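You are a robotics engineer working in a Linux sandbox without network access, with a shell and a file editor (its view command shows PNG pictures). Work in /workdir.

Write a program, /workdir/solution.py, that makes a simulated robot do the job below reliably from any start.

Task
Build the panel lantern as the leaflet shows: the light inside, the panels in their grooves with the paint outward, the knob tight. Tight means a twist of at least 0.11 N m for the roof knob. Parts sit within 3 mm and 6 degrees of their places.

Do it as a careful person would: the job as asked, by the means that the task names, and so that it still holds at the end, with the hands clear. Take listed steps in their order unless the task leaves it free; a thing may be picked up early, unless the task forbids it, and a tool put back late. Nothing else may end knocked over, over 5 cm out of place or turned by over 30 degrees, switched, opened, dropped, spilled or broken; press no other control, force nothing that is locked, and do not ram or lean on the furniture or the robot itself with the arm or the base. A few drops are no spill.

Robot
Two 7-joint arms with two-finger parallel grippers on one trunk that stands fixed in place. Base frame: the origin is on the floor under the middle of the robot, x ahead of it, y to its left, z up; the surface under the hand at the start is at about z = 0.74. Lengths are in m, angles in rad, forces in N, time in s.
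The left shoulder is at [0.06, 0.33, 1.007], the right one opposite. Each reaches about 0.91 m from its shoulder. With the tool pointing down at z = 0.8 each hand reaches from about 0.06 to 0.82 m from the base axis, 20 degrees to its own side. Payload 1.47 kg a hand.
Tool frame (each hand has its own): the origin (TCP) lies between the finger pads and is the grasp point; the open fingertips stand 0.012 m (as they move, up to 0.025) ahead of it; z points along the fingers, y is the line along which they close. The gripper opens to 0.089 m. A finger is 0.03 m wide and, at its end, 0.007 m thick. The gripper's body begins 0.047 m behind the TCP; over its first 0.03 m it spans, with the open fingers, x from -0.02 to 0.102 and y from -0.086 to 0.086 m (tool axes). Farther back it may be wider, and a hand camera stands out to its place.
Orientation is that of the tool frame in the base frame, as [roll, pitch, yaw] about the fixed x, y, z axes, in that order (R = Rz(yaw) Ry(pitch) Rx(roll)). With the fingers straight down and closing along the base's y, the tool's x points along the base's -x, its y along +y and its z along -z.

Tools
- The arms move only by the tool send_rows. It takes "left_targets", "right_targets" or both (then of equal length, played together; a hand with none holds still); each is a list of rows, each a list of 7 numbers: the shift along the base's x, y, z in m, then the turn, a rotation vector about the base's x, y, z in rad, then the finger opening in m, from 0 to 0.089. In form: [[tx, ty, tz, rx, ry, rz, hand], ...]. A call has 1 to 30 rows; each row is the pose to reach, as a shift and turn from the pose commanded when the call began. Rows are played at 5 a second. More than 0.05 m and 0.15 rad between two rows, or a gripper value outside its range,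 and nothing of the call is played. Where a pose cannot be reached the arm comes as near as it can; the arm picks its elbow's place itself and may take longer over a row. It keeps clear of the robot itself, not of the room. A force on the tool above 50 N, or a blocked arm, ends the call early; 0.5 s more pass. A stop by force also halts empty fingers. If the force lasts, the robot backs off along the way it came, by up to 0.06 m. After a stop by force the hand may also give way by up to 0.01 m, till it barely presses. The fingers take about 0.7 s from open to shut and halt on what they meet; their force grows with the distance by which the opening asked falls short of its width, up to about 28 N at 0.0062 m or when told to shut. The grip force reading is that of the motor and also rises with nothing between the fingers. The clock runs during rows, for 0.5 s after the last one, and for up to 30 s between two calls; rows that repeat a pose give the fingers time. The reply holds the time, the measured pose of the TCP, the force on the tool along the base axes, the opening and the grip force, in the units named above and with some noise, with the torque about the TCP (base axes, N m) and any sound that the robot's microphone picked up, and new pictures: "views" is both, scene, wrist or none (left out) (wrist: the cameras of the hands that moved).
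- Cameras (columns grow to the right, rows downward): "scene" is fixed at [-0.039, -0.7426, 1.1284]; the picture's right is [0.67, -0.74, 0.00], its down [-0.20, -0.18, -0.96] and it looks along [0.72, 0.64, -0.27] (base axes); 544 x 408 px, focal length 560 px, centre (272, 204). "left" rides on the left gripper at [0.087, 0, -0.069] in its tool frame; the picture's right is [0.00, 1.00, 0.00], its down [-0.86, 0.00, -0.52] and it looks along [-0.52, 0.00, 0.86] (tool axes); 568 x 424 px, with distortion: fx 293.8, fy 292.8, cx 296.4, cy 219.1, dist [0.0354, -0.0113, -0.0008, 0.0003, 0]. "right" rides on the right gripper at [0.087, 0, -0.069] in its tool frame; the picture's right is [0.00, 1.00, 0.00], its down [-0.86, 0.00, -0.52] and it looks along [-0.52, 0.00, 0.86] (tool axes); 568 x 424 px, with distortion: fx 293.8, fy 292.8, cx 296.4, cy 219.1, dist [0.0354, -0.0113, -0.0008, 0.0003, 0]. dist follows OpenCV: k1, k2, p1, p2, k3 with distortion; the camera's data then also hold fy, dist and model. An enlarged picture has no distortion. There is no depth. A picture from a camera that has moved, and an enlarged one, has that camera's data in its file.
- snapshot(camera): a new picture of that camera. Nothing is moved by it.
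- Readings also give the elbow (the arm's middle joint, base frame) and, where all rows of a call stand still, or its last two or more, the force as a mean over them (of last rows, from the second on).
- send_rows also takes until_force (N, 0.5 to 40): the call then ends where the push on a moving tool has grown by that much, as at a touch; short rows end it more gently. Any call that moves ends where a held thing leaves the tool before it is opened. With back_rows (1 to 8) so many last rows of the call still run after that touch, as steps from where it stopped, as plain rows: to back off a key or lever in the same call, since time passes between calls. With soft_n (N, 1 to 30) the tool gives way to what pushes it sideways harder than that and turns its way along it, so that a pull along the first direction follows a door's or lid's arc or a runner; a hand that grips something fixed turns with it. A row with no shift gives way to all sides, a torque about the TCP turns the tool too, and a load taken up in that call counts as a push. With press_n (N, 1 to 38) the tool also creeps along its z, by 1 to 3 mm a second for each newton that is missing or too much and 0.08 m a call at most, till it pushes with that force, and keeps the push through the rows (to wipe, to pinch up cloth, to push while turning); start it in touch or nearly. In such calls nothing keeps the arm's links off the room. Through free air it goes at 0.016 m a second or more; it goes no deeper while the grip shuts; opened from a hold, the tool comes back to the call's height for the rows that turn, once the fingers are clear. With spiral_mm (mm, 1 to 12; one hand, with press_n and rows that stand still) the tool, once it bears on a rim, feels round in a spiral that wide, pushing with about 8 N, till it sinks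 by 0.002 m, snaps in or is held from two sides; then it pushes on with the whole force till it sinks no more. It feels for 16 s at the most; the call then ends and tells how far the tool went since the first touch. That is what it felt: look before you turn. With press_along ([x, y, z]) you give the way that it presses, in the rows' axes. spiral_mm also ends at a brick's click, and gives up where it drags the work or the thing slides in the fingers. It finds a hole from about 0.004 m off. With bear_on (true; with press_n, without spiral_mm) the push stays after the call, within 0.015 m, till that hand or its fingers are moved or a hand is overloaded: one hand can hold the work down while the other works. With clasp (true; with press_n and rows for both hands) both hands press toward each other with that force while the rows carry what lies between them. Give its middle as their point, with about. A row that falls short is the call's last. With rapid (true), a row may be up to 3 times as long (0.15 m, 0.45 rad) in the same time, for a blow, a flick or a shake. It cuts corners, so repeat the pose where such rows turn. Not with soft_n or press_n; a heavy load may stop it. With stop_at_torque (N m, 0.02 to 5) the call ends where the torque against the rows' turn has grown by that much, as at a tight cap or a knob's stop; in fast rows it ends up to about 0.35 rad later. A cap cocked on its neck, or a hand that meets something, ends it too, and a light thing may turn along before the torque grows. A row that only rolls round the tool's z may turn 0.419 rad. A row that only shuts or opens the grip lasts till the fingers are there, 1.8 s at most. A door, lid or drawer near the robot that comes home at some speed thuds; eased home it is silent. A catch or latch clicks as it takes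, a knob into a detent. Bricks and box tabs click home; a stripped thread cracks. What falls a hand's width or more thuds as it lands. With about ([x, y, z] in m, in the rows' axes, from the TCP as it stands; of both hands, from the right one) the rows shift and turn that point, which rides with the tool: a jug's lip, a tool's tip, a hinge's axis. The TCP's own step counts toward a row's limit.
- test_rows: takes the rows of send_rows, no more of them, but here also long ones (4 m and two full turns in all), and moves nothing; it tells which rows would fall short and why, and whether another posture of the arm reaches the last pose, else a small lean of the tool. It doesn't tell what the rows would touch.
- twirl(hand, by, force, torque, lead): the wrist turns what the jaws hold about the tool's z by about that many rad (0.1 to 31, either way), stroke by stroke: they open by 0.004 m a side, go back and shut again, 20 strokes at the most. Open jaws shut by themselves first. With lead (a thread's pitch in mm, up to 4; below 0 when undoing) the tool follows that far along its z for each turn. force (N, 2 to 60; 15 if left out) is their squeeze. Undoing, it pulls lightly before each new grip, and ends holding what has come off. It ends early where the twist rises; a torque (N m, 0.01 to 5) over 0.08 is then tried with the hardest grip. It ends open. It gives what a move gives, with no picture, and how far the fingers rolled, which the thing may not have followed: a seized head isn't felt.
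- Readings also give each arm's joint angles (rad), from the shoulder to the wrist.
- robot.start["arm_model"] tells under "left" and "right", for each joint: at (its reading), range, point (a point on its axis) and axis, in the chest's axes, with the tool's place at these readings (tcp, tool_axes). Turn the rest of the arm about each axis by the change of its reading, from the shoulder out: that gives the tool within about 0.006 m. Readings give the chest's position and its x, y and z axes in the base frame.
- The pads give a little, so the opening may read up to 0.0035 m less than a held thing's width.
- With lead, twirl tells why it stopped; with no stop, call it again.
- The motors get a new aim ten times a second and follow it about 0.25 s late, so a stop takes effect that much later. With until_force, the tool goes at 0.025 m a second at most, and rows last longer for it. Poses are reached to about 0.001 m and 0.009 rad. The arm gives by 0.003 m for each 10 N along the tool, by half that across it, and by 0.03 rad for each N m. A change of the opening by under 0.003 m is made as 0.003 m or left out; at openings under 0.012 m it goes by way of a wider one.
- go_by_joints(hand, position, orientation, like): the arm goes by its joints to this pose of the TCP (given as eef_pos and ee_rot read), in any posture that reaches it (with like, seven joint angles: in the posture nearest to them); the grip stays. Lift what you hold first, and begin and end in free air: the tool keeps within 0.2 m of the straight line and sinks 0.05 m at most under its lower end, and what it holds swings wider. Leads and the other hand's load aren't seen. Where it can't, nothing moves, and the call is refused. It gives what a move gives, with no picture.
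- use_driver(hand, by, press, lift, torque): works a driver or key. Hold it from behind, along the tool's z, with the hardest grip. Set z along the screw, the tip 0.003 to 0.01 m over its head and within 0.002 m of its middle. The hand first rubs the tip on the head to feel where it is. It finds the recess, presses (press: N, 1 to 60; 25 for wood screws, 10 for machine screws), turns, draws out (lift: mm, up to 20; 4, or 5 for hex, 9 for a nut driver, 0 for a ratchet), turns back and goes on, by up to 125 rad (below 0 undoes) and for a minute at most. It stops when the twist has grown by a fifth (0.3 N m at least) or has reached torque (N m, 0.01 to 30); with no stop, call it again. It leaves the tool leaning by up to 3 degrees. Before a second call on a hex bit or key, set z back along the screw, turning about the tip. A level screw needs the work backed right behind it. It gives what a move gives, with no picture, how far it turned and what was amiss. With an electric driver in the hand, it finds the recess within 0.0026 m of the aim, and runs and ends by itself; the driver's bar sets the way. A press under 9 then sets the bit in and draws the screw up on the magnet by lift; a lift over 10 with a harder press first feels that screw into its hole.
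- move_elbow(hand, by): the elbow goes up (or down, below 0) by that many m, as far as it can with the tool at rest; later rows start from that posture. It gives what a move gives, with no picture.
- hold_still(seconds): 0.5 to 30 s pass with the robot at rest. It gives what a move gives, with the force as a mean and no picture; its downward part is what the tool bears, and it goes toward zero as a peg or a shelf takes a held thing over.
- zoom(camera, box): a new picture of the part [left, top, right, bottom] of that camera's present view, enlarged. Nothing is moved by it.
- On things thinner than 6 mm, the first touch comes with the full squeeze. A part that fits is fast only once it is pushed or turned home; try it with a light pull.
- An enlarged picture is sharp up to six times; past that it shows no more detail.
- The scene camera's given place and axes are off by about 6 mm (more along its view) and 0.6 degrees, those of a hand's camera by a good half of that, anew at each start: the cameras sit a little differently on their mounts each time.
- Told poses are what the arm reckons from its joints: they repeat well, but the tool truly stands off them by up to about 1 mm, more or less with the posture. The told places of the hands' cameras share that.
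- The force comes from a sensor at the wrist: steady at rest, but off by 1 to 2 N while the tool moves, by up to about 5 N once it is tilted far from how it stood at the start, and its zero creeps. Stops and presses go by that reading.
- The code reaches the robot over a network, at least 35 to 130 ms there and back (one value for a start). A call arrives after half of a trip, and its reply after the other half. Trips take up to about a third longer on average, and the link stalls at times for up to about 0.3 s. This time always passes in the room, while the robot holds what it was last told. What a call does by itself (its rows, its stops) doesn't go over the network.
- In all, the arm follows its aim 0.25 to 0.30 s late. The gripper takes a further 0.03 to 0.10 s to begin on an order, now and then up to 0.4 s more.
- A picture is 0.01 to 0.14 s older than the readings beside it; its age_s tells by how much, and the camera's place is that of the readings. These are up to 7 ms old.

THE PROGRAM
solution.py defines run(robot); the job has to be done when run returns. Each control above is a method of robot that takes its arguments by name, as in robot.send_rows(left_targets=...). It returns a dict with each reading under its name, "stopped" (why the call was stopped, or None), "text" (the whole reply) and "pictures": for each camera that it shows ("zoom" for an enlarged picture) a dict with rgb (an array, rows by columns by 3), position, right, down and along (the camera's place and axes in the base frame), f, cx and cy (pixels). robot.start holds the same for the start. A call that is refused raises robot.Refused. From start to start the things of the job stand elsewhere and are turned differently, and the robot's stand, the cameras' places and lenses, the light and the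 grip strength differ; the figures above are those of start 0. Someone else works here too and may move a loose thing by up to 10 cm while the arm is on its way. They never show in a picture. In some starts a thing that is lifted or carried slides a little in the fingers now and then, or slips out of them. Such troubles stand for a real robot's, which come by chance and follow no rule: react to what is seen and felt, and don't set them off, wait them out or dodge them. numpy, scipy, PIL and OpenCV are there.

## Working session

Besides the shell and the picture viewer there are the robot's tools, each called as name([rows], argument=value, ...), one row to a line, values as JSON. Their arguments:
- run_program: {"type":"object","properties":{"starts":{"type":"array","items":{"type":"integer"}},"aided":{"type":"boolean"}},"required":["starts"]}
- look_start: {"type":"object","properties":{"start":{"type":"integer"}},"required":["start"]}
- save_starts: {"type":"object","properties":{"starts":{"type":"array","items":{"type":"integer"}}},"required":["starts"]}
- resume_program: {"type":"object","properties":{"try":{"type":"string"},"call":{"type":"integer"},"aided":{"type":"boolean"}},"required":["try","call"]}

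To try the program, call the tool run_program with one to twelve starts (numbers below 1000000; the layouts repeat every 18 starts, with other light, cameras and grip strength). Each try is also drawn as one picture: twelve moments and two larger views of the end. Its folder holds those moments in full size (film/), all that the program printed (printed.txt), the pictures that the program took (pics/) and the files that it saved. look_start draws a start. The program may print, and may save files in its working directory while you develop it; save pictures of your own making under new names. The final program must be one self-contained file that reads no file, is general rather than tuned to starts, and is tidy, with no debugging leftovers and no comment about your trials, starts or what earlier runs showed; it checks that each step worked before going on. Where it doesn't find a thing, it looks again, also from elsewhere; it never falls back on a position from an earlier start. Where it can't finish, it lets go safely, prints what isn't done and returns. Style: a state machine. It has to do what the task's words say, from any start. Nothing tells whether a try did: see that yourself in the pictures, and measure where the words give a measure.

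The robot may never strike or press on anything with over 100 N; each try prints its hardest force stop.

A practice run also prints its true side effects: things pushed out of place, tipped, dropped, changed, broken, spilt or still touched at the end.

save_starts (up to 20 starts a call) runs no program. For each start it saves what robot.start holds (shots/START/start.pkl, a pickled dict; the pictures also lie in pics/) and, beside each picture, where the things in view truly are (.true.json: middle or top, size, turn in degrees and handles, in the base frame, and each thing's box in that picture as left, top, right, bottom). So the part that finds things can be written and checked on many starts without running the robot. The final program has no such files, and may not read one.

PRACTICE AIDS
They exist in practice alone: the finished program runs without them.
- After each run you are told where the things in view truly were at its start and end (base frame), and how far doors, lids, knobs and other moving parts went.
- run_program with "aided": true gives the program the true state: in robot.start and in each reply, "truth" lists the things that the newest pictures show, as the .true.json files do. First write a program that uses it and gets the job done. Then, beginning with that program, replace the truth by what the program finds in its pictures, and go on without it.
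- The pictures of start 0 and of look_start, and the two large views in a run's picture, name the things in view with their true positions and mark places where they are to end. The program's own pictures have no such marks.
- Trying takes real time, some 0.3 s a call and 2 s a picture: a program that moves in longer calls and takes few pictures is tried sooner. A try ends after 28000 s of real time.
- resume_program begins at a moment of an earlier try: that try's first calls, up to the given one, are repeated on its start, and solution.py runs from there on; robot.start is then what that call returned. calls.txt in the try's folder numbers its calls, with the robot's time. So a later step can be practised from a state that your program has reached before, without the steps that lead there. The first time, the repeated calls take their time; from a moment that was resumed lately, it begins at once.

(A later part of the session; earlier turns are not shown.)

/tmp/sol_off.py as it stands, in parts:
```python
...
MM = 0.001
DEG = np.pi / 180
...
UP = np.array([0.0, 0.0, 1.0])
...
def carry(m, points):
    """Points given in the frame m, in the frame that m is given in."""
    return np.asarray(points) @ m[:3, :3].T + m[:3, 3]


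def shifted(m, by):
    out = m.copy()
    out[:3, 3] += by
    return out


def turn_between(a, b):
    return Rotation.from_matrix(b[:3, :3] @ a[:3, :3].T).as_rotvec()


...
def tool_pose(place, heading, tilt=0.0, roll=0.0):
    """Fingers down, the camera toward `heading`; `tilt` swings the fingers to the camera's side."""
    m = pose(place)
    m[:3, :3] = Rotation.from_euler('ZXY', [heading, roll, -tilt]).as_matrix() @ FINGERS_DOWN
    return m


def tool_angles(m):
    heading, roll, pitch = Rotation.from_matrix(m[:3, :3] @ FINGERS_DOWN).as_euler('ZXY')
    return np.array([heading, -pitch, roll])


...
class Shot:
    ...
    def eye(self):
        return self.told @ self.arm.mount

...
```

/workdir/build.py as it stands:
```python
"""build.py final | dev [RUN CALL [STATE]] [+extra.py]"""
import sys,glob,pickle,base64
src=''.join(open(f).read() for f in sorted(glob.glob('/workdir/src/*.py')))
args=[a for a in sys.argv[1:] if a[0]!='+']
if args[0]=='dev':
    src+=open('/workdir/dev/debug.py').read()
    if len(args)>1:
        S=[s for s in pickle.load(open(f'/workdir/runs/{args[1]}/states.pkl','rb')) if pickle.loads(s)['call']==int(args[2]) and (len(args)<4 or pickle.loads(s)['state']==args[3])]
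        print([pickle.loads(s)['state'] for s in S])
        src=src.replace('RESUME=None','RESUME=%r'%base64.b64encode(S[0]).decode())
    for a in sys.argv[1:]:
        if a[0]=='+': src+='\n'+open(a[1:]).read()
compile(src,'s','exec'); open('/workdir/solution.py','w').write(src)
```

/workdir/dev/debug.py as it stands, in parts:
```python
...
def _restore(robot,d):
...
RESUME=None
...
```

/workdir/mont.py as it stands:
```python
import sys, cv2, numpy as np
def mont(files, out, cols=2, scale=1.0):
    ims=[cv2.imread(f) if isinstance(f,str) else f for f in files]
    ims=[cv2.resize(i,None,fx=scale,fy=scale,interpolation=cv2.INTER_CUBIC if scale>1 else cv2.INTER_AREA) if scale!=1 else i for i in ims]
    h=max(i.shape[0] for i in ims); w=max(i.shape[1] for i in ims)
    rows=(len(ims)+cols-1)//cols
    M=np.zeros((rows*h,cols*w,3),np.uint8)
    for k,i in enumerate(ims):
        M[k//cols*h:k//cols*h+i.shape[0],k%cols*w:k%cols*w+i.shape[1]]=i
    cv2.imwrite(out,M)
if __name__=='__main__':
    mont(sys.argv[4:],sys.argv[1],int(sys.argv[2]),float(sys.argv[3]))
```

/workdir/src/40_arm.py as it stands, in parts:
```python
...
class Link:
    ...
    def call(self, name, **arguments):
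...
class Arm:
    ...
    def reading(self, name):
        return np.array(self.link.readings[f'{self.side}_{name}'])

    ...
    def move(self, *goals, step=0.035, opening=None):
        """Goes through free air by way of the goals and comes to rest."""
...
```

```bash
cd /workdir && cut -c1-210 runs/009_start14/log.txt | grep -v send_ | head -70; grep -A3 -B1 "fit light" runs/009_start3/log.txt | tail -8 | cut -c1-200;  grep "fit knob" runs/009_start0/log.txt | tail -4; ls runs/009_start14 runs/009_start0 | grep ov_ | xargs
```

```text
  0    0.0 SURVEY the light 
  1    4.4    go_by l 0  at 509.9 130.5 1109.6 h/t/r 0.0 30.0 0.0 F [ 0.   0.2 -0.3] Tz -0.01 gap 88.8 q3 -0.16 q7 0.71/0.43 
  3    8.6    go_by r 0  at 510.3 -249.8 1110.3 h/t/r -0.1 30.1 0.0 F [-1.2  1.   0.3] Tz -0.06 gap 88.8 q3 0.01 q7 0.29/-0.18 
  4    8.6     fit base [4] share 0.93 n 135 d (-0.46 -3.44 2.34 | 0.00 0.00 0.18) at 504.2 -12.4 742.3 
  4    8.6     fit base [4] share 0.95 n 135 d (-0.49 -3.51 2.33 | 0.00 0.00 0.13) at 504.1 -12.4 742.3 
  4    8.6     fit base [4] share 0.58 n 135 d (0.52 0.84 0.48 | 0.00 0.00 3.39) at 496.6 -191.2 740.5 
  4    8.6     fit base [4] share 0.50 n 135 d (0.90 0.86 0.33 | 0.00 0.00 3.29) at 496.9 -191.2 740.3 
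  4    8.6     fit base [4] share 0.29 n 131 d (1.36 -0.16 0.15 | 0.00 0.00 -2.89) at 500.4 -78.2 740.2 
  4    8.6     fit base [4] share 0.27 n 132 d (2.00 0.04 0.14 | 0.00 0.00 -3.09) at 501.0 -78.0 740.1 
  4    8.6     fit base [4] share 0.18 n 167 d (-2.40 0.59 0.05 | 0.00 0.00 2.82) at 508.7 42.8 740.0 
  4    8.6     fit base [4] share 0.20 n 166 d (-3.26 0.55 -0.08 | 0.00 0.00 4.01) at 507.8 42.9 739.9 
  4    8.6     fit base [4] share 0.21 n 164 d (0.77 2.13 0.31 | 0.00 0.00 -0.00) at 496.8 -126.9 740.3 
  4    8.6     fit base [4] share 0.21 n 164 d (0.78 2.14 0.30 | 0.00 0.00 -0.01) at 496.9 -126.9 740.3 
  7   15.2     fit base [7] share 0.97 n 160 d (2.17 -6.68 1.44 | 0.00 0.00 -0.35) at 505.6 -19.3 743.8 mount (-0.26 -0.26 5.74 | -0.13 0.22 0.01)
  9   17.8     fit base [7, 9] share 0.96 n 320 d (3.86 0.84 -0.04 | 0.00 0.00 -0.03) at 509.5 -18.9 743.7 mount (1.10 -3.41 5.79 | -0.06 0.36 0.01)
 11   20.5     fit base [7, 9, 11] share 0.97 n 474 d (-0.57 0.36 -5.57 | 0.00 0.00 0.55) at 509.0 -18.5 738.2 mount (0.44 -4.49 11.23 | -0.33 0.36 -0.52)
 13   25.7     fit base [7, 9, 11, 13] share 0.95 n 621 d (-0.16 0.11 -0.04 | 0.00 0.00 -0.77) at 508.9 -18.3 738.1 mount (1.08 -3.85 11.26 | -0.15 0.19 0.23)
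 15   28.4     fit base [7, 9, 11, 13, 15] share 0.95 n 771 d (-0.35 0.04 0.54 | 0.00 0.00 0.11) at 508.5 -18.3 738.7 mount (-0.18 -4.93 10.65 | -0.41 0.41 0.16)
 15   28.4     fit base [2] share 0.99 n 153 d (0.26 -0.74 -1.18 | 0.00 0.00 -0.46) at 505.2 -18.8 738.8 
 15   28.4     fit base [2] share 0.99 n 153 d (0.26 -0.74 -1.18 | 0.00 0.00 -0.46) at 505.2 -18.8 738.8 
 15   28.4     fit base [2] share 0.34 n 160 d (1.00 -0.32 -0.20 | 0.00 0.00 -1.10) at 497.0 -183.3 739.8 
 15   28.4     fit base [2] share 0.34 n 160 d (1.20 -0.29 -0.20 | 0.00 0.00 -1.32) at 497.2 -183.3 739.8 
 15   28.4     fit base [2] share 0.19 n 136 d (1.32 -0.27 -0.15 | 0.00 0.00 -0.49) at 497.3 -132.3 739.9 
 15   28.4     fit base [2] share 0.27 n 131 d (1.21 3.08 0.20 | 0.00 0.00 1.48) at 497.3 -129.0 740.2 
 15   28.4     fit base [2] share 0.28 n 154 d (0.02 -0.41 -0.22 | 0.00 0.00 -1.34) at 499.0 -69.4 739.8 
 15   28.4     fit base [2] share 0.28 n 154 d (0.08 -0.44 -0.24 | 0.00 0.00 -1.27) at 499.0 -69.4 739.8 
 15   28.4     fit base [2] share 0.26 n 168 d (0.17 -3.11 -0.50 | 0.00 0.00 -0.95) at 510.8 29.9 739.5 
 15   28.4     fit base [2] share 0.26 n 168 d (0.16 -3.15 -0.51 | 0.00 0.00 -0.93) at 510.8 29.8 739.5 
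 18   36.8     fit base [18] share 0.96 n 163 d (3.57 0.41 -0.31 | 0.00 0.00 -0.14) at 508.8 -18.8 738.5 mount (0.08 0.13 -1.24 | 0.57 -0.18 -0.01)
 20   39.4     fit base [18, 20] share 0.97 n 321 d (-0.75 0.81 -0.01 | 0.00 0.00 0.07) at 508.1 -17.9 738.5 mount (-0.14 0.61 -1.33 | 0.44 -0.19 -0.10)
 22   42.0     fit base [18, 20, 22] share 0.96 n 499 d (-0.12 -0.16 1.04 | 0.00 0.00 -0.47) at 508.0 -18.0 739.5 mount (0.40 -0.02 -2.48 | 0.28 -0.27 0.39)
 24   47.2     fit base [18, 20, 22, 24] share 0.96 n 657 d (0.04 0.04 0.07 | 0.00 0.00 -0.01) at 508.0 -18.0 739.6 mount (0.19 0.71 -2.60 | 0.45 -0.23 0.41)
 26   49.8     fit base [18, 20, 22, 24, 26] share 0.97 n 785 d (-0.02 -0.04 -0.10 | 0.00 0.00 0.02) at 508.0 -18.0 739.5 mount (0.23 0.92 -2.53 | 0.50 -0.23 0.38)
 26   49.8     fit base [2, 4] share 0.98 n 308 d (-0.92 -0.53 -3.09 | 0.00 0.00 0.37) at 507.0 -18.4 736.4 
 26   49.8     fit roof [2, 4] share 0.80 n 283 d (-1.30 -0.46 -3.30 | 0.00 0.00 2.60) at 494.7 -192.4 736.7 
 26   49.8     fit roof [2, 4] share 0.80 n 283 d (-1.30 -0.46 -3.30 | 0.00 0.00 2.60) at 494.7 -192.4 736.7 
 26   49.8     fit panel block [2, 4] share 0.89 n 84 d (-0.24 1.46 0.64 | 0.00 0.00 1.91) at 584.5 186.2 740.6 
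 26   49.8     fit panel block [2, 4] share 0.84 n 83 d (-4.80 1.42 0.23 | 0.00 0.00 2.15) at 583.2 181.9 740.2 
 26   49.8     fit panel block [2, 4] share 0.06 n 78 d (-0.36 -3.30 0.00 | 0.00 0.00 -2.75) at 577.0 358.6 740.0 
 26   49.8     fit panel block [2, 4] share 0.05 n 76 d (4.40 -2.58 0.02 | 0.00 0.00 0.10) at 577.8 363.4 740.0 
 26   49.8     fit panel block [2, 4] share 0.00 n 83 d (0.00 0.00 0.00 | 0.00 0.00 0.00) at 631.0 351.0 740.0 
 26   49.8     fit panel block [2, 4] share 0.05 n 76 d (3.52 -5.25 0.02 | 0.00 0.00 -2.51) at 637.2 352.3 740.0 
 26   49.8     fit panel block [2, 4] share 0.34 n 90 d (-0.06 1.56 0.59 | 0.00 0.00 -0.05) at 527.5 189.2 740.6 
 26   49.8     fit panel block [2, 4] share 0.36 n 89 d (1.70 6.10 0.43 | 0.00 0.00 -0.66) at 523.3 191.7 740.4 
 26   49.8     fit panel block [2, 4] share 0.41 n 116 d (1.49 -2.08 0.40 | 0.00 0.00 -0.96) at 653.2 -110.3 740.4 
 26   49.8     fit panel block [2, 4] share 0.36 n 112 d (-3.10 -3.04 0.21 | 0.00 0.00 1.80) at 648.5 -110.6 740.2 
 26   49.8     fit post block [2, 4] share 0.86 n 92 d (-0.51 0.95 -1.49 | 0.00 0.00 -1.65) at 651.6 -110.0 738.5 
 26   49.8     fit post block [2, 4] share 0.86 n 92 d (-0.51 0.95 -1.49 | 0.00 0.00 -1.65) at 651.6 -110.0 738.5 
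 26   49.8     fit post block [2, 4] share 0.96 n 24 d (0.02 0.82 -0.04 | 0.00 0.00 -1.71) at 547.2 192.8 740.0 
 26   49.8     fit post block [2, 4] share 0.78 n 59 d (0.23 1.53 -0.43 | 0.00 0.00 -2.08) at 547.6 193.4 739.6 
 26   49.8     fit post block [2, 4] share 1.00 n 24 d (0.01 -0.54 -0.06 | 0.00 0.00 2.28) at 594.8 179.5 739.9 
 26   49.8     fit post block [2, 4] share 1.00 n 24 d (0.01 -0.54 -0.06 | 0.00 0.00 2.28) at 594.8 179.5 739.9 
 26   49.8     fit post block [2, 4] share 0.00 n 56 d (0.00 0.00 0.00 | 0.00 0.00 0.00) at 628.0 360.0 740.0 
 26   49.8     fit post block [2, 4] share 0.00 n 57 d (0.00 0.00 0.00 | 0.00 0.00 0.00) at 628.0 360.0 740.0 
 26   49.8     fit post block [2, 4] share 0.00 n 53 d (0.00 0.00 0.00 | 0.00 0.00 0.00) at 586.0 360.0 740.0 
 26   49.8     fit post block [2, 4] share 0.00 n 53 d (0.00 0.00 0.00 | 0.00 0.00 0.00) at 586.0 360.0 740.0 
 26   49.8     fit light [2, 4] share 0.89 n 107 d (1.39 -0.61 -0.24 | 0.00 0.00 1.89) at 689.4 -9.6 739.8 
 26   49.8     fit light [2, 4] share 0.90 n 107 d (1.39 -0.60 -0.25 | 0.00 0.00 -1.19) at 689.4 -9.6 739.8 
 26   49.8     fit light [2, 4] share 0.37 n 107 d (-0.23 1.26 0.62 | 0.00 0.00 -4.89) at 801.8 -238.7 740.6 
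 26   49.8     fit light [2, 4] share 0.37 n 105 d (-0.13 1.43 0.65 | 0.00 0.00 -4.33) at 801.9 -238.6 740.6 
 26   49.8     fit light [2, 4] share 0.37 n 109 d (-1.22 -1.86 0.40 | 0.00 0.00 -0.00) at 818.8 145.1 740.4 
 26   49.8     fit light [2, 4] share 0.38 n 109 d (0.19 -2.53 0.09 | 0.00 0.00 -0.01) at 820.2 144.5 740.1 
 26   49.8     fit light [2, 4] share 0.29 n 111 d (3.15 2.29 -0.44 | 0.00 0.00 -0.00) at 811.1 17.3 739.6 
 26   49.8     fit light [2, 4] share 0.31 n 111 d (3.73 2.05 -0.23 | 0.00 0.00 -0.00) at 811.7 17.1 739.8 
 26   49.8     fit light [2, 4] share 0.40 n 110 d (1.28 -0.04 0.19 | 0.00 0.00 0.00) at 809.3 -0.0 740.2 
 26   49.8     fit light [2, 4] share 0.41 n 110 d (2.94 -0.78 0.39 | 0.00 0.00 0.00) at 810.9 -0.8 740.4 
 26   49.8     fit knob [2, 4] share 0.87 n 63 d (-1.02 0.25 -0.04 | 0.00 0.00 4.82) at 759.0 -338.7 740.0 
 26   49.8     fit knob [2, 4] share 0.93 n 61 d (-1.03 0.27 -0.02 | 0.00 0.00 -3.74) at 759.0 -338.7 740.0 
 26   49.8     fit knob [2, 4] share 0.47 n 62 d (3.02 -0.95 0.01 | 0.00 0.00 0.00) at 751.0 -337.0 740.0 
 26   49.8     fit knob [2, 4] share 0.48 n 62 d (3.47 -0.85 0.02 | 0.00 0.00 0.00) at 751.5 -336.8 740.0 
 26   50.5     fit knob [2, 4] share 0.79 n 61 d (0.06 -0.31 -0.01 | 0.00 0.00 3.43) at 730.1 -321.3 740.0 
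 26   50.5     fit knob [2, 4] share 0.44 n 61 d (-0.29 0.05 -0.06 | 0.00 0.00 10.00) at 717.7 -317.9 739.9 
--
 27   60.9    send_ l 19  at 687.7 279.6 901.8 h/t/r -4.9 30.1 -0.3 F [ 0.1  0.2 -0.1] Tz -0.01 gap 88.8 q3 -0.81 q7 -0.59/-0.01 
 28   60.9     fit light [28] share 0.00 n 32 d (-1.24 0.52 0.10 | 0.00 0.00 9.77) at 722.8 276.9 740.1 
 28   60.9 TROUBLE the light is not where it was
 28   60.9 RECOVER the light 
 28   60.9 FINISH the light 
 29   66.2     fit knob [29] share 1.00 n 32 d (0.53 0.57 -0.02 | 0.00 0.00 1.94) at 549.9 -41.7 741.4 
 31   70.4     fit knob [31] share 0.89 n 64 d (0.46 0.30 -0.26 | 0.00 0.00 -2.90) at 550.3 -41.4 741.1 
 37   79.5     fit knob [37] share 0.71 n 48 d (0.15 -0.51 -1.13 | 0.33 -0.62 0.00) at 459.8 -120.3 754.3 
 39   80.9     fit knob [39] share 0.55 n 49 d (0.28 -0.27 -0.89 | 0.17 -0.59 0.00) at 460.4 -120.0 742.8 
ov_004.jpg ov_007.jpg ov_009.jpg ov_011.jpg ov_013.jpg ov_015.jpg ov_018.jpg ov_020.jpg ov_022.jpg ov_024.jpg ov_026.jpg ov_029.jpg ov_031.jpg ov_037.jpg ov_039.jpg ov_004.jpg ov_007.jpg ov_009.jpg ov_011.jpg ov_013.jpg ov_015.jpg ov_018.jpg ov_020.jpg ov_022.jpg ov_024.jpg ov_026.jpg ov_029.jpg ov_031.jpg ov_037.jpg ov_039.jpg ov_043.jpg ov_050.jpg
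```

```bash
cd /workdir && python3 mont.py pics/a.png 3 0.5 runs/009_start3/ov_028.jpg runs/009_start0/ov_029.jpg runs/009_start0/ov_031.jpg runs/009_start0/ov_039.jpg runs/009_start14/ov_031.jpg runs/009_start14/ov_043.jpg runs/009_start14/ov_050.jpg runs/009_start14/ov_015.jpg runs/009_start14/ov_011.jpg; tail -36 runs/009_start14/log.txt | cut -c1-200; grep -h mount runs/009_start[03]/log.txt | awk 'NR%5==0' | cut -c1-200
```

```text
 30   66.6    send_ r 11  at 690.9 -8.8 811.7 h/t/r 32.6 -0.0 -0.1 F [ 0.  -0.1 -0.3] Tz 0.0 gap 62.0 q3 -0.47 q7 -0.25/0.10 
 31   66.6     fit light [31] share 0.98 n 50 d (-0.33 0.51 0.55 | 0.00 0.00 -0.01) at 690.8 -8.5 740.4 
 32   67.8    send_ r 2  at 690.7 -8.6 797.0 h/t/r 33.1 -0.0 -0.1 F [ 0.8  0.1 -0.4] Tz -0.01 gap 62.0 q3 -0.47 q7 -0.26/0.11 
 33   69.5    send_ r 5 {'until_force': 6} at 690.3 -8.6 772.9 h/t/r 33.1 -0.0 -0.1 F [ 0.3 -0.4  0.1] Tz 0.0 gap 62.0 q3 -0.46 q7 -0.27/0.11 
 34   71.2    send_ r 1  at 690.7 -8.5 772.5 h/t/r 33.0 0.4 0.1 F [ 0.6 -0.1  0.2] Tz 0.0 gap 37.3 q3 -0.45 q7 -0.27/0.11 
 35   72.6    send_ r 4  at 690.7 -8.4 795.0 h/t/r 33.0 0.4 0.1 F [ 0.3 -0.1 -0.4] Tz 0.0 gap 37.3 q3 -0.46 q7 -0.27/0.11 
 35   72.6 ALIGN the light right light try 0
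 36   76.5    send_ r 16  at 506.8 -19.0 806.4 h/t/r 23.4 -0.1 -0.1 F [-0.1 -0.2  0. ] Tz 0.0 gap 37.3 q3 -0.59 q7 -0.07/-0.20 
 37   76.5     fit light [37] share 0.89 n 35 d (0.23 0.81 0.88 | -0.59 1.19 0.00) at 507.1 -18.3 775.0 
 37   76.5     fit base [37] share 0.99 n 105 d (1.41 0.75 2.29 | 0.00 0.00 0.26) at 508.5 -17.8 738.7 
 38   77.9    send_ r 3  at 507.5 -18.8 795.0 h/t/r 23.5 1.2 -0.2 F [ 0.  -0.2  0. ] Tz 0.0 gap 37.3 q3 -0.57 q7 -0.07/-0.20 
 39   77.9     fit light [39] share 0.86 n 35 d (0.37 0.69 0.76 | -0.68 1.17 0.00) at 508.6 -18.0 763.5 
 39   77.9     fit base [39] share 1.00 n 101 d (0.11 0.03 -0.05 | 0.00 0.00 -0.01) at 508.6 -17.8 738.7 
 39   77.9 INSERT the light right light try 0
 40   79.2    send_ r 2  at 507.5 -18.8 794.8 h/t/r 23.4 1.2 -0.2 F [-0.1 -0.2  0. ] Tz 0.0 gap 37.3 q3 -0.57 q7 -0.07/-0.20 
 41   81.5    send_ r 7 {'until_force': 3} at 507.7 -18.8 788.9 h/t/r 23.9 1.6 0.1 F [ 0.3 -0.1  0.5] Tz 0.0 gap 37.3 q3 -0.56 q7 -0.09/-0.19 STOP stopped in row 7 (right hand): the force on the tool 
 42   82.5    send_ r 2  at 507.5 -18.7 795.2 h/t/r 23.9 1.2 0.5 F [ 0.3  0.  -0.4] Tz 0.0 gap 37.3 q3 -0.56 q7 -0.09/-0.19 
 42   82.5 ALIGN the light right light try 1
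 43   82.5     fit light [43] share 0.94 n 36 d (0.37 0.39 0.59 | -0.83 1.15 -0.00) at 508.4 -17.8 763.5 
 43   82.5     fit base [43] share 1.00 n 100 d (-0.03 0.01 -0.07 | 0.00 0.00 -0.01) at 508.6 -17.8 738.6 
 43   82.5 INSERT the light right light try 1
 44   83.7    send_ r 2  at 507.4 -18.5 795.2 h/t/r 23.4 1.6 0.1 F [-0.1 -0.2 -0.5] Tz 0.0 gap 37.3 q3 -0.57 q7 -0.08/-0.20 
 45   85.8    send_ r 7 {'until_force': 3} at 507.6 -18.7 789.1 h/t/r 23.4 1.2 -0.2 F [-0.2 -0.3 -0.1] Tz 0.0 gap 37.3 q3 -0.56 q7 -0.08/-0.20 
 46   87.1    send_ r 3 {'until_force': 6} at 508.8 -18.1 788.6 h/t/r 23.6 1.4 0.1 F [-0.3 -0.3  0.9] Tz 0.01 gap 37.3 q3 -0.56 q7 -0.09/-0.20 STOP stopped in row 3 (right hand): the force on the tool
 46   87.1 RELEASE the light right light try 1
 47   88.1    send_ r 1  at 507.5 -18.4 788.3 h/t/r 23.6 1.4 0.1 F [ 0.  -0.5 -0.2] Tz 0.0 gap 52.1 q3 -0.56 q7 -0.09/-0.20 
 48   89.5    send_ r 4  at 507.7 -18.5 813.5 h/t/r 23.6 1.4 0.1 F [ 0.3 -0.1  0.1] Tz 0.0 gap 52.1 q3 -0.58 q7 -0.06/-0.20 
 48   89.5 CHECK the light right light try 1
 49   92.2    send_ r 10  at 478.7 -38.8 909.5 h/t/r 34.8 30.1 -0.1 F [-0.5  0.7  1. ] Tz -0.04 gap 52.1 q3 -0.68 q7 0.08/-0.00 
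 50   92.2     fit base [50] share 0.97 n 152 d (0.07 -0.37 0.06 | 0.00 0.00 0.01) at 508.6 -18.2 738.7 
 50   92.2     fit light [50] share 0.56 n 32 d (0.47 0.42 0.31 | -0.10 0.10 0.00) at 509.1 -17.8 755.0 
 50   92.2 TROUBLE the light is not seen in its place
 50   92.2 RECOVER the light 
 50   92.2 FINISH the light 
 51   95.8    send_ r 14  at 380.0 -420.1 1079.9 h/t/r 0.3 29.9 0.3 F [-0.7  1.6  0.6] Tz -0.11 gap 52.1 q3 -0.56 q7 0.23/0.28 
 51   95.8 END
 15   28.9     fit base [7, 9, 11, 13, 15] share 0.92 n 836 d (-0.26 0.20 0.59 | 0.00 0.00 -0.61) at 705.0 -36.6 739.5 mount (0.06 -2.05 -4.16 | -0.05 -0.17 -0.20)
 26   52.0     fit base [18, 20, 22, 24, 26] share 0.98 n 807 d (-0.05 0.02 -0.41 | 0.00 0.00 0.33) at 705.0 -37.0 740.4 mount (-0.21 -0.96 1.69 | -0.08 0.02 0.13)
 15   28.3     fit base [7, 9, 11, 13, 15] share 0.97 n 791 d (0.16 0.15 -0.16 | 0.00 0.00 -0.32) at 572.9 -25.0 739.3 mount (-1.17 0.76 -1.84 | 0.36 -0.00 -0.73)
 26   50.5     fit base [18, 20, 22, 24, 26] share 0.97 n 774 d (-0.02 0.09 0.21 | 0.00 0.00 0.00) at 573.4 -25.5 739.8 mount (-2.43 2.19 -4.41 | 0.17 0.04 0.33)
```

View /workdir/pics/a.png

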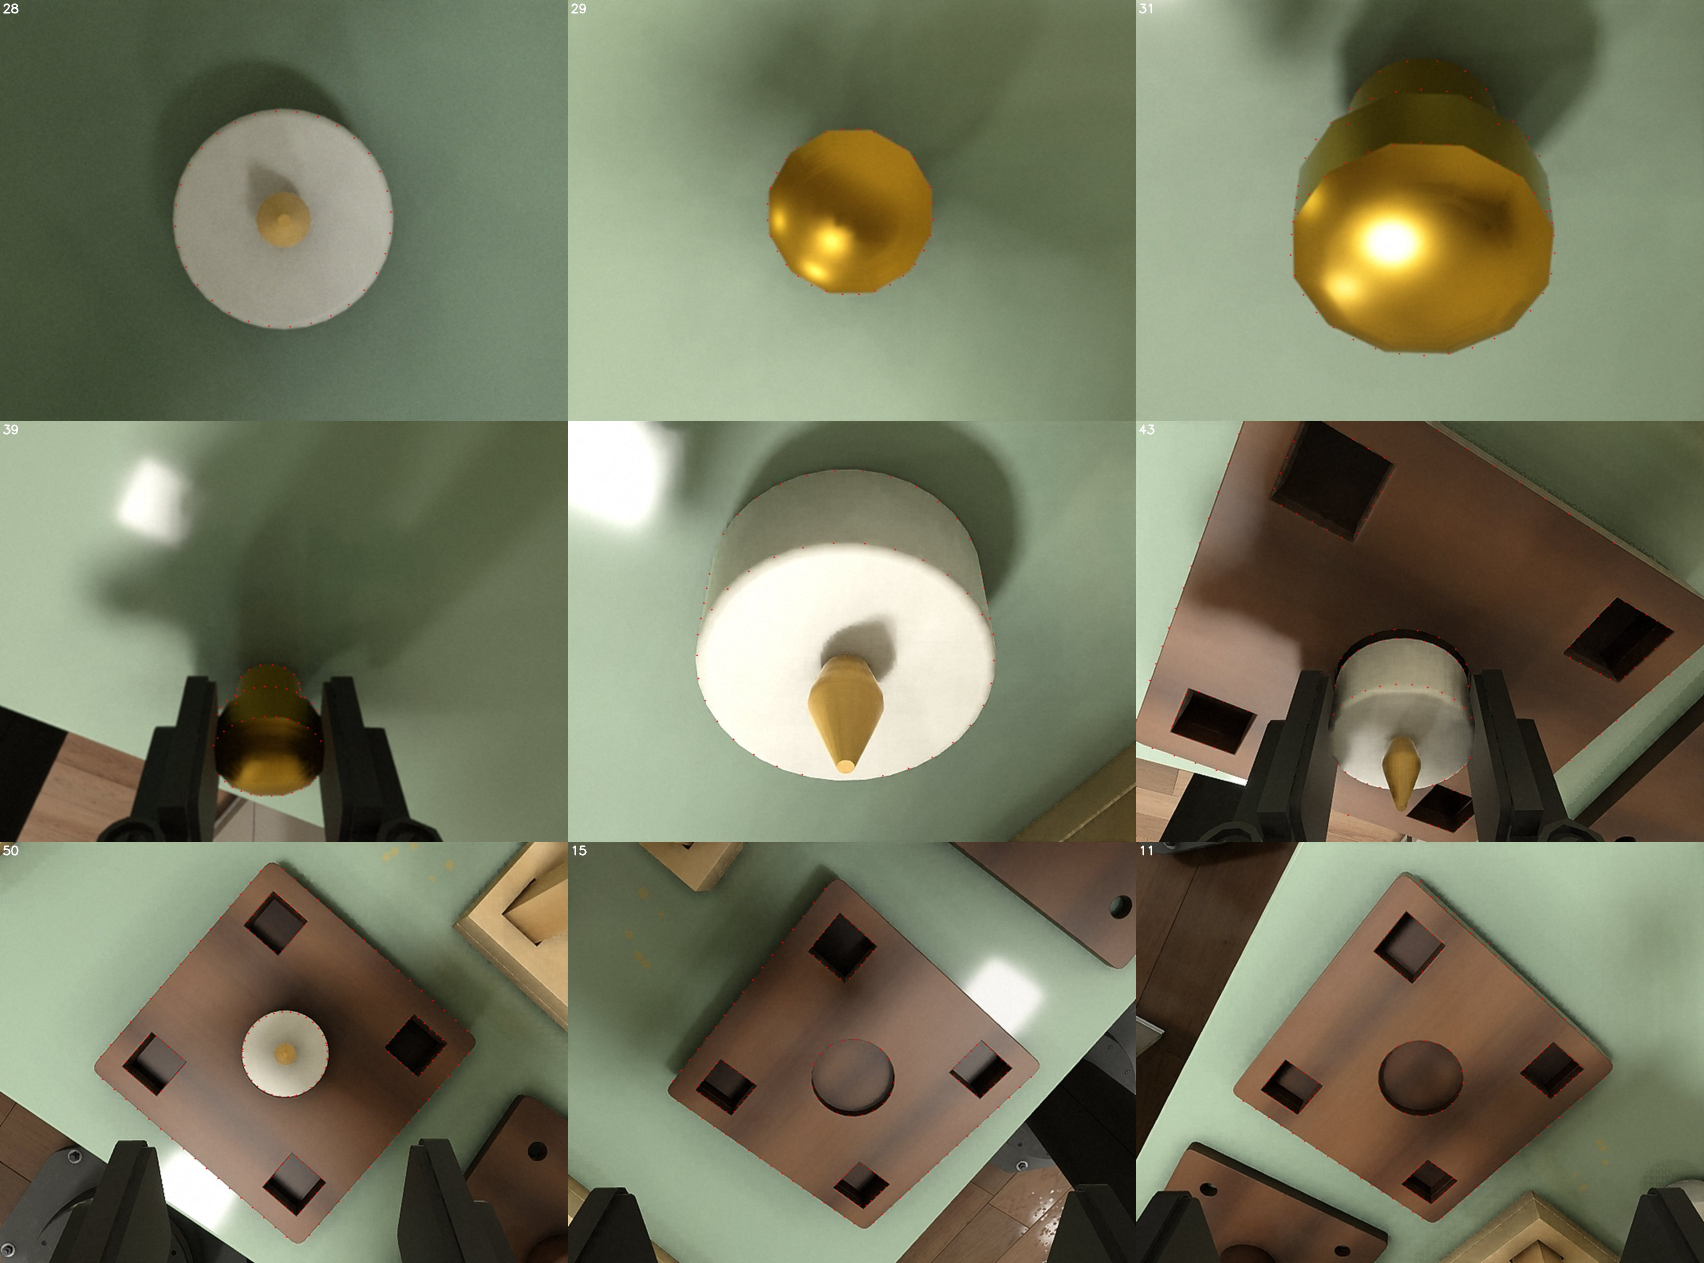

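```bash
cd /workdir && head -c 3500 runs/005_start3/printed.txt | cut -c1-120; grep -h "send_" runs/009_start0/log.txt runs/009_start3/log.txt | cut -c1-130 | awk '{print $4,$5,$(NF-14),$(NF-13),$(NF-12)}' >/dev/null; grep -h "send_" runs/009_start0/log.txt | cut -c1-150 | tail -14
```

```text
[0.2 0.  0. ] [-0.1 -0.2  0.4] [-3.136, 0.0, 0.0] [28.4 31.1  2.8 94.2 -1.5 54.6 31.6] [ 0.6596 -0.0249  0.919 ] [-0.516
[0.4 0.  0. ] [ 0.  -0.2  0.4] [-3.136, 0.0, 0.0] [28.4 31.1  2.8 94.1 -1.5 54.6 31.6] [ 0.6596 -0.0249  0.919 ] [-0.516
[0.6 0.  0. ] [ 1.1 -0.5  0.3] [-3.136, 0.0, -0.002] [28.3 31.2  2.8 94.  -1.5 54.7 31.6] [ 0.6607 -0.0252  0.9189] [-0.
[0.8 0.  0. ] [ 1.  -0.4  0.3] [-3.136, 0.0, 0.0] [28.3 31.2  2.8 94.  -1.5 54.7 31.6] [ 0.6606 -0.0251  0.9188] [-0.516
[1. 0. 0.] [ 1.  -0.4  0.3] [-3.136, 0.0, 0.0] [28.3 31.2  2.8 94.  -1.5 54.7 31.6] [ 0.6606 -0.0251  0.9189] [-0.5168  
[1.2 0.  0. ] [ 1.  -0.4  0.3] [-3.136, 0.0, 0.0] [28.3 31.2  2.8 94.  -1.5 54.7 31.6] [ 0.6606 -0.0251  0.9189] [-0.516
[1.4 0.  0. ] [ 1.  -0.4  0.3] [-3.136, 0.0, 0.0] [28.3 31.2  2.8 94.  -1.5 54.7 31.6] [ 0.6606 -0.0251  0.9189] [-0.516
[1.6 0.  0. ] [ 1.8 -0.9  0.5] [-3.136, 0.0, -0.002] [28.2 31.3  2.8 93.8 -1.5 54.8 31.5] [ 0.6617 -0.0257  0.919 ] [-0.
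[1.8 0.  0. ] [ 1.8 -0.9  0.4] [-3.136, 0.0, 0.0] [28.2 31.3  2.8 93.8 -1.5 54.8 31.5] [ 0.6616 -0.0256  0.919 ] [-0.517
[2. 0. 0.] [ 1.8 -0.9  0.4] [-3.136, 0.0, 0.0] [28.2 31.3  2.8 93.8 -1.5 54.8 31.5] [ 0.6616 -0.0256  0.919 ] [-0.517   
[2.2 0.  0. ] [2.1 0.1 0.4] [-3.136, 0.0, 0.0] [28.3 31.4  2.8 93.5 -1.5 54.9 31.5] [ 0.6617 -0.0246  0.9192] [-0.5168  
[2.4 0.  0. ] [2.1 0.  0.4] [-3.136, 0.0, 0.0] [28.3 31.4  2.8 93.6 -1.5 54.8 31.5] [ 0.6618 -0.0248  0.9192] [-0.5168  
[2.2 0.  0. ] [2.1 0.  0.4] [-3.136, 0.0, 0.0] [28.3 31.4  2.8 93.6 -1.5 54.8 31.5] [ 0.6618 -0.0248  0.9192] [-0.5168  
[2. 0. 0.] [2.1 0.  0.4] [-3.136, 0.0, 0.0] [28.3 31.4  2.8 93.6 -1.5 54.8 31.5] [ 0.6618 -0.0248  0.9192] [-0.5168  0.0
[1.8 0.  0. ] [2.1 0.  0.4] [-3.136, 0.0, 0.0] [28.3 31.4  2.8 93.6 -1.5 54.8 31.5] [ 0.6618 -0.0248  0.9192] [-0.5168  
[1.6 0.  0. ] [2.1 0.  0.4] [-3.136, 0.0, 0.0] [28.3 31.4  2.8 93.6 -1.5 54.8 31.5] [ 0.6618 -0.0248  0.9192] [-0.5168  
[1.4 0.  0. ] [ 1.7 -0.8  0.6] [-3.136, 0.0, 0.0] [28.2 31.3  2.8 93.8 -1.5 54.8 31.5] [ 0.6616 -0.0255  0.919 ] [-0.516
[1.2 0.  0. ] [ 0.9 -0.4  0.3] [-3.136, 0.0, 0.0] [28.3 31.2  2.8 94.  -1.5 54.7 31.6] [ 0.6606 -0.025   0.9191] [-0.516
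[1. 0. 0.] [ 1.  -0.5  0.4] [-3.136, 0.0, 0.0] [28.3 31.2  2.8 94.  -1.5 54.7 31.6] [ 0.6607 -0.0251  0.9191] [-0.5167  
[0.8 0.  0. ] [ 1.  -0.5  0.3] [-3.136, 0.0, 0.0] [28.3 31.2  2.8 94.  -1.5 54.7 31.6] [ 0.6607 -0.0252  0.9191] [-0.516
[0.6 0.  0. ] [ 1.  -0.5  0.3] [-3.136, 0.0, 0.0] [28.3 31.2  2.8 94.  -1.5 54.7 31.6] [ 0.6607 -0.0251  0.9191] [-0.516
[0.4 0.  0. ] [ 1.  -0.5  0.3] [-3.136, 0.0, 0.0] [28.3 31.2  2.8 94.  -1.5 54.7 31.6] [ 0.6607 -0.0252  0.9191] [-0.516
[0.2 0.  0. ] [-0.1  0.1  0.5] [-3.136, 0.0, 0.0] [28.4 31.1  2.8 94.2 -1.5 54.6 31.7] [ 0.6598 -0.0245  0.9188] [-0.516
[0. 0. 0.] [0.  0.  0.7] [-3.136, 0.0, 0.0] [28.4 31.1  2.8 94.1 -1.5 54.6 31.6] [ 0.6599 -0.0246  0.919 ] [-0.5168  0.0
[0.  0.2 0. ] [0.  0.  0.6] [-3.136, 0.0, 0.0] [28.4 31.1  2.8 94.1 -1.5 54.6 31.6] [ 0.6599 -0.0246  0.9189] [-0.5168  
[0.  0.4 0. ] [0.  0.  0.6] [-3.136, 0.0, 0.0] [28.4 31.1 
 19   41.5    send_ l 9  at 660.8 -52.9 901.9 h/t/r 20.4 35.2 0.1 F [0.7 0.9 0.6] Tz -0.04 gap 88.8 q3 -0.97 q7 0.94/1.10 
 21   44.0    send_ l 8  at 678.9 4.6 896.4 h/t/r 60.3 4.9 -0.1 F [0.1 0.4 0.2] Tz 0.0 gap 88.8 q3 -0.77 q7 1.36/1.55 
 23   49.1    send_ l 20  at 695.4 -4.3 957.2 h/t/r -74.7 30.0 0.1 F [-1.2 -0.7  0.6] Tz 0.1 gap 88.8 q3 -0.23 q7 -1.25/-0.92 
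 25   52.0    send_ l 8  at 660.6 -25.9 896.9 h/t/r -119.6 9.9 0.1 F [-0.1 -0.2  0. ] Tz 0.01 gap 88.8 q3 -0.22 q7 -1.71/-1.58 
 27   62.5    send_ l 19  at 379.9 419.8 1079.3 h/t/r 0.2 30.2 0.2 F [-0.2  0.3  1. ] Tz 0.0 gap 88.8 q3 -0.26 q7 -0.16/-0.28 
 28   66.2    send_ r 14  at 518.2 -60.3 900.9 h/t/r 30.3 30.1 0.3 F [ 0.7 -0.1 -0.1] Tz 0.03 gap 88.8 q3 -0.40 q7 -0.09/-0.00 
 30   70.4    send_ r 10  at 550.3 -41.6 817.6 h/t/r 32.8 -0.3 -0.0 F [ 0.4 -0.3 -0.1] Tz 0.01 gap 52.0 q3 -0.38 q7 -0.20/0.04 
 32   71.6    send_ r 2  at 550.3 -41.9 801.6 h/t/r 29.7 0.2 0.1 F [ 0.3  0.1 -0.1] Tz -0.01 gap 52.0 q3 -0.37 q7 -0.17/-0.01 
 33   73.2    send_ r 5 {'until_force': 6} at 550.2 -41.2 777.8 h/t/r 29.8 0.2 0.1 F [ 0.4 -0.2  0. ] Tz -0.01 gap 52.0 q3 -0.35 q7 -0.18/-0.01 
 34   74.5    send_ r 1  at 550.6 -40.8 778.0 h/t/r 29.8 -0.2 -0.0 F [ 0.3 -0.9  2.1] Tz -0.01 gap 27.6 q3 -0.35 q7 -0.17/-0.01 
 35   76.0    send_ r 4  at 550.4 -41.4 799.5 h/t/r 29.8 -0.2 -0.0 F [ 0.  -0.3 -0.8] Tz -0.01 gap 27.6 q3 -0.36 q7 -0.16/-0.01 
 36   79.5    send_ r 14  at 459.7 -119.8 791.5 h/t/r 30.2 -0.0 0.1 F [ 0.4 -0.1 -0.5] Tz 0.0 gap 27.6 q3 -0.45 q7 -0.19/0.04 
 38   80.9    send_ r 3  at 460.4 -119.6 779.8 h/t/r 30.2 -0.5 0.0 F [ 0.3 -0.2 -0.5] Tz -0.01 gap 27.6 q3 -0.43 q7 -0.21/0.04 
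 40   84.9    send_ r 16  at 379.7 -420.2 1080.3 h/t/r -0.5 29.8 0.1 F [1.1 0.  0. ] Tz 0.0 gap 27.6 q3 -0.51 q7 0.17/0.27 
```

```bash
cd /workdir && cat > dev/x1.py <<'EOF'
def run(robot):
    j=_J[0]=_restore(robot,pickle.loads(base64.b64decode(RESUME))); a=j.arms[1]
    a.move(shifted(a.aim,0.04*UP))
    cmd=a.pose; first=cmd.copy(); out=open('x.txt','w')
    def go(d=(0,0,0),ang=(0,0,0),n=2,g=None,tag='',**kw):
        nonlocal cmd
        new=tool_pose(cmd[:3,3]+np.array(d)*MM,*(tool_angles(cmd)+np.array(ang)*DEG))
        row=[float(v) for v in (*(new[:3,3]-cmd[:3,3]),*turn_between(cmd,new),a.opening if g is None else g)]
        j.link.call('send_rows',right_targets=[row]*n,**kw); cmd=new; m=a.pose
        print(tag,d,ang,'err mm',np.round((m-cmd)[:3,3]*1000,1),'deg',np.round(np.degrees(tool_angles(m)-tool_angles(cmd)),2),'tip',np.round((carry(m,(0,0,.09))-carry(cmd,(0,0,.09)))[:2]*1000,2),np.round(np.degrees(a.reading('joint angles')),1)[3:],file=out,flush=True)
    for k in range(5): go(ang=(0,.2,0))
    for k in range(5): go(ang=(0,-.2,0))
    for k in range(3): go(ang=(0,0,.2))
    for k in range(3): go(ang=(0,0,-.2))
    for k in range(4): go(d=(0,0,-2))
    for k in range(4): go(d=(0,0,-2),n=1,tag='uf',until_force=5)
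    for k in range(2): go(d=(0,0,8))
    for k in range(3): go(n=1,tag='still')
    for g in (0.06,0,0.06,0): go(n=1,g=g,tag='grip')
EOF
python3 build.py dev 009_start14 35 +dev/x1.py; sed -n 33,37p runs/009_start14/calls.txt
```

```text
['ALIGN']
33 69.5 s send_rows
34 71.2 s send_rows
35 72.6 s send_rows
36 76.5 s send_rows
37 76.6 s zoom
```

resume_program(try="009_start14", call=35)

```text
start 14: the program ran to its end; ended at 107 s after 34 calls; force stops 0; side effects: none; picture: runs/010_start14/film.png
truly, at the start (base frame, m): lantern base middle [0.508, -0.018, 0.751], turned 83.0 degrees; battery tea light middle [0.69, -0.009, 0.758], turned 163.0 degrees; grooved post middle [0.627, -0.076, 0.806], turned -98.0 degrees; grooved post middle [0.619, -0.135, 0.806], turned 82.0 degrees; grooved post middle [0.686, -0.084, 0.806], turned -8.0 degrees; grooved post middle [0.678, -0.143, 0.806], turned 172.0 degrees; poured panel middle [0.518, 0.204, 0.792], turned -106.0 degrees; poured panel middle [0.563, 0.191, 0.792], turned -106.0 degrees; poured panel middle [0.604, 0.18, 0.792], turned -106.0 degrees; poured panel middle [0.65, 0.167, 0.792], turned -106.0 degrees; lantern roof middle [0.496, -0.192, 0.76], turned -89.0 degrees; roof knob middle [0.759, -0.339, 0.754], turned 71.0 degrees; slotted block middle [0.584, 0.186, 0.751], turned -106.0 degrees; post block middle [0.652, -0.11, 0.752], turned -98.0 degrees
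truly, at the end (base frame, m): lantern base middle [0.508, -0.018, 0.751], turned 83.0 degrees; battery tea light middle [0.69, -0.009, 0.758], turned 172.0 degrees; grooved post middle [0.627, -0.076, 0.806], turned -98.0 degrees; grooved post middle [0.619, -0.135, 0.806], turned 82.0 degrees; grooved post middle [0.686, -0.084, 0.806], turned -8.0 degrees; grooved post middle [0.678, -0.143, 0.806], turned 172.0 degrees; poured panel middle [0.518, 0.204, 0.792], turned -106.0 degrees; poured panel middle [0.563, 0.191, 0.792], turned -106.0 degrees; poured panel middle [0.604, 0.18, 0.792], turned -106.0 degrees; poured panel middle [0.65, 0.167, 0.792], turned -106.0 degrees; lantern roof middle [0.496, -0.192, 0.76], turned -89.0 degrees; roof knob middle [0.759, -0.339, 0.754], turned 71.0 degrees; post block middle [0.652, -0.11, 0.752], turned -98.0 degrees; lantern leaflet middle [0.894, -0.049, 0.873], turned -92.0 degrees; slotted block middle [0.584, 0.186, 0.751], turned -106.0 degrees
```

```bash
cd /workdir && cat runs/010_start14/x.txt | cut -c1-150; head -3 runs/010_start14/calls.txt; tail -2 runs/010_start14/calls.txt
```

```text
 (0, 0, 0) (0, 0.2, 0) err mm [0.  0.1 0. ] deg [-0.  -0.2 -0. ] tip [-0.26 -0.07] [ 46.3  24.   74.8 -14.4]
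 (0, 0, 0) (0, 0.2, 0) err mm [0.  0.1 0. ] deg [-0.  -0.4 -0. ] tip [-0.53 -0.24] [ 46.3  24.   74.8 -14.4]
 (0, 0, 0) (0, 0.2, 0) err mm [0.  0.1 0. ] deg [-0.  -0.6 -0. ] tip [-0.79 -0.41] [ 46.3  24.   74.8 -14.4]
 (0, 0, 0) (0, 0.2, 0) err mm [-0.1 -0.1 -0.1] deg [-0.   -0.11 -0.18] tip [-0.09 -0.44] [ 48.9  24.   72.9 -14.8]
 (0, 0, 0) (0, 0.2, 0) err mm [-0.1  0.  -0.1] deg [-0.   -0.31 -0.18] tip [-0.36 -0.51] [ 48.9  24.   72.9 -14.8]
 (0, 0, 0) (0, -0.2, 0) err mm [-0.1  0.  -0.1] deg [-0.   -0.11 -0.18] tip [-0.09 -0.34] [ 48.9  24.   72.9 -14.8]
 (0, 0, 0) (0, -0.2, 0) err mm [-0.1  0.  -0.1] deg [-0.    0.09 -0.18] tip [ 0.17 -0.17] [ 48.9  24.   72.9 -14.8]
 (0, 0, 0) (0, -0.2, 0) err mm [ 0.   0.1 -0.2] deg [-0.  -0.4 -0. ] tip [-0.53 -0.24] [ 46.3  24.   74.8 -14.4]
 (0, 0, 0) (0, -0.2, 0) err mm [ 0.   0.  -0.1] deg [-0.  -0.2 -0. ] tip [-0.26 -0.17] [ 46.3  24.   74.8 -14.4]
 (0, 0, 0) (0, -0.2, 0) err mm [ 0.   0.1 -0.1] deg [-0.  0. -0.] tip [0.  0.1] [ 46.3  24.   74.8 -14.4]
 (0, 0, 0) (0, 0, 0.2) err mm [ 0.   0.1 -0.1] deg [-0.   0.  -0.2] tip [ 0.17 -0.16] [ 46.3  24.   74.8 -14.4]
 (0, 0, 0) (0, 0, 0.2) err mm [ 0.1  0.1 -0.3] deg [ 0.   -0.29  0.12] tip [-0.38  0.01] [ 45.1  24.2  75.6 -14.4]
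 (0, 0, 0) (0, 0, 0.2) err mm [ 0.1  0.  -0.2] deg [ 0.   -0.29 -0.2 ] tip [-0.11 -0.51] [ 45.1  24.2  75.6 -14.4]
 (0, 0, 0) (0, 0, -0.2) err mm [ 0.1  0.  -0.2] deg [ 0.   -0.29  0.  ] tip [-0.28 -0.24] [ 45.1  24.2  75.6 -14.4]
 (0, 0, 0) (0, 0, -0.2) err mm [ 0.1  0.  -0.2] deg [ 0.   -0.29  0.2 ] tip [-0.45  0.02] [ 45.1  24.2  75.6 -14.4]
 (0, 0, 0) (0, 0, -0.2) err mm [ 0.  -0.1 -0.1] deg [-0.  0. -0.] tip [ 0.  -0.1] [ 46.3  24.   74.8 -14.4]
 (0, 0, -2) (0, 0, 0) err mm [ 0.   0.  -0.4] deg [-0. -0. -0.] tip [ 0. -0.] [ 46.5  24.   74.5 -14.5]
 (0, 0, -2) (0, 0, 0) err mm [ 0.   0.  -0.4] deg [-0. -0. -0.] tip [ 0. -0.] [ 46.6  24.   74.3 -14.5]
 (0, 0, -2) (0, 0, 0) err mm [ 0.   0.1 -0.4] deg [-0. -0. -0.] tip [0.  0.1] [ 46.8  24.   74.  -14.5]
 (0, 0, -2) (0, 0, 0) err mm [ 0.1  0.2 -0.5] deg [-0. -0. -0.] tip [0.1 0.2] [ 47.   24.   73.7 -14.5]
uf (0, 0, -2) (0, 0, 0) err mm [0.3 0.  0.2] deg [-0. -0. -0.] tip [ 0.3 -0. ] [ 47.   24.   73.6 -14.5]
uf (0, 0, -2) (0, 0, 0) err mm [ 0.3  0.4 -0.4] deg [-0. -0. -0.] tip [0.3 0.4] [ 47.1  24.   73.3 -14.6]
uf (0, 0, -2) (0, 0, 0) err mm [ 0.2  0.4 -0.1] deg [-0. -0. -0.] tip [0.2 0.4] [ 47.2  24.1  73.1 -14.6]
uf (0, 0, -2) (0, 0, 0) err mm [0.2 0.2 0. ] deg [-0. -0. -0.] tip [0.2 0.2] [ 47.4  24.1  72.9 -14.6]
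 (0, 0, 8) (0, 0, 0) err mm [-0.1 -0.2  0. ] deg [-0. -0. -0.] tip [-0.1 -0.2] [ 47.1  23.8  73.7 -14.5]
 (0, 0, 8) (0, 0, 0) err mm [-0.3 -0.2  0.1] deg [-0. -0. -0.] tip [-0.3 -0.2] [ 46.6  23.6  74.6 -14.3]
still (0, 0, 0) (0, 0, 0) err mm [-0.3 -0.1  0.1] deg [-0. -0. -0.] tip [-0.3 -0.1] [ 46.6  23.6  74.6 -14.3]
still (0, 0, 0) (0, 0, 0) err mm [-0.3 -0.1  0.1] deg [-0. -0. -0.] tip [-0.3 -0.1] [ 46.6  23.6  74.6 -14.3]
still (0, 0, 0) (0, 0, 0) err mm [-0.3 -0.1  0.1] deg [-0. -0. -0.] tip [-0.3 -0.1] [ 46.6  23.6  74.6 -14.3]
grip (0, 0, 0) (0, 0, 0) err mm [-0.3 -0.1  0.1] deg [-0. -0. -0.] tip [-0.3 -0.1] [ 46.6  23.6  74.6 -14.3]
grip (0, 0, 0) (0, 0, 0) err mm [-0.3 -0.1  0.1] deg [-0. -0. -0.] tip [-0.3 -0.1] [ 46.6  23.6  74.6 -14.3]
grip (0, 0, 0) (0, 0, 0) err mm [-0.3 -0.1  0.1] deg [-0. -0. -0.] tip [-0.3 -0.1] [ 46.6  23.6  74.6 -14.3]
grip (0, 0, 0) (0, 0, 0) err mm [-0.3 -0.1  0.1] deg [-0. -0. -0.] tip [-0.3 -0.1] [ 46.6  23.6  74.6 -14.3]
1 4.4 s go_by_joints
2 4.5 s snapshot
3 8.6 s go_by_joints
68 105.3 s send_rows
69 106.5 s send_rows
```

```bash
cd /workdir && cat > dev/x1.py <<'EOF'
def run(robot):
    j=_J[0]=_restore(robot,pickle.loads(base64.b64decode(RESUME))); a=j.arms[1]
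    a.move(shifted(a.aim,0.1*UP),tool_pose((0.55,-0.05,0.88),0.5))
    out=open('x.txt','w'); c=np.zeros(6); last=None
    def go(d):
        nonlocal c,last
        c+=d; j.link.call('send_rows',right_targets=[[float(v) for v in d]+[0.0]]*2)
        q=a.reading('joint angles')
        if last is None or np.abs(q-last).max()>0.0012:
            print(np.round(c*1000,1),np.round(a.reading('eef_pos')*1000,1),a.reading('ee_rot'),np.round(np.degrees(q),1),file=out,flush=True)
        last=q
    go(np.zeros(6))
    for ax,st,n in((0,.00015,24),(1,.00015,24),(2,.0002,12),(5,.0015,14),(4,.0015,14)):
        for s in(1,-1):
            print('-',file=out)
            for k in range(n): go(np.eye(6)[ax]*st*s)
EOF
python3 build.py dev 009_start14 35 +dev/x1.py
```

```text
['ALIGN']
```

resume_program(try="009_start14", call=35)

```text
start 14: the program ran to its end; ended at 255 s after 178 calls; force stops 0; side effects: lantern light is still touched; picture: runs/011_start14/film.png
truly, at the start (base frame, m): lantern base middle [0.508, -0.018, 0.751], turned 83.0 degrees; battery tea light middle [0.69, -0.009, 0.758], turned 163.0 degrees; grooved post middle [0.627, -0.076, 0.806], turned -98.0 degrees; grooved post middle [0.619, -0.135, 0.806], turned 82.0 degrees; grooved post middle [0.686, -0.084, 0.806], turned -8.0 degrees; grooved post middle [0.678, -0.143, 0.806], turned 172.0 degrees; poured panel middle [0.518, 0.204, 0.792], turned -106.0 degrees; poured panel middle [0.563, 0.191, 0.792], turned -106.0 degrees; poured panel middle [0.604, 0.18, 0.792], turned -106.0 degrees; poured panel middle [0.65, 0.167, 0.792], turned -106.0 degrees; lantern roof middle [0.496, -0.192, 0.76], turned -89.0 degrees; roof knob middle [0.759, -0.339,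 0.754], turned 71.0 degrees; slotted block middle [0.584, 0.186, 0.751], turned -106.0 degrees; post block middle [0.652, -0.11, 0.752], turned -98.0 degrees
truly, at the end (base frame, m): lantern base middle [0.508, -0.018, 0.751], turned 83.0 degrees; battery tea light middle [0.549, -0.05, 0.866], turned 160.0 degrees; grooved post middle [0.627, -0.076, 0.806], turned -98.0 degrees; grooved post middle [0.619, -0.135, 0.806], turned 82.0 degrees; grooved post middle [0.686, -0.084, 0.806], turned -8.0 degrees; grooved post middle [0.678, -0.143, 0.806], turned 172.0 degrees; poured panel middle [0.518, 0.204, 0.792], turned -106.0 degrees; poured panel middle [0.563, 0.191, 0.792], turned -106.0 degrees; poured panel middle [0.604, 0.18, 0.792], turned -106.0 degrees; poured panel middle [0.65, 0.167, 0.792], turned -106.0 degrees; lantern roof middle [0.496, -0.192, 0.76], turned -89.0 degrees; roof knob middle [0.759, -0.339, 0.754], turned 71.0 degrees; post block middle [0.652, -0.11, 0.752], turned -98.0 degrees; slotted block middle [0.584, 0.186, 0.751], turned -106.0 degrees; lantern leaflet middle [0.894, -0.049, 0.873], turned -92.0 degrees
```

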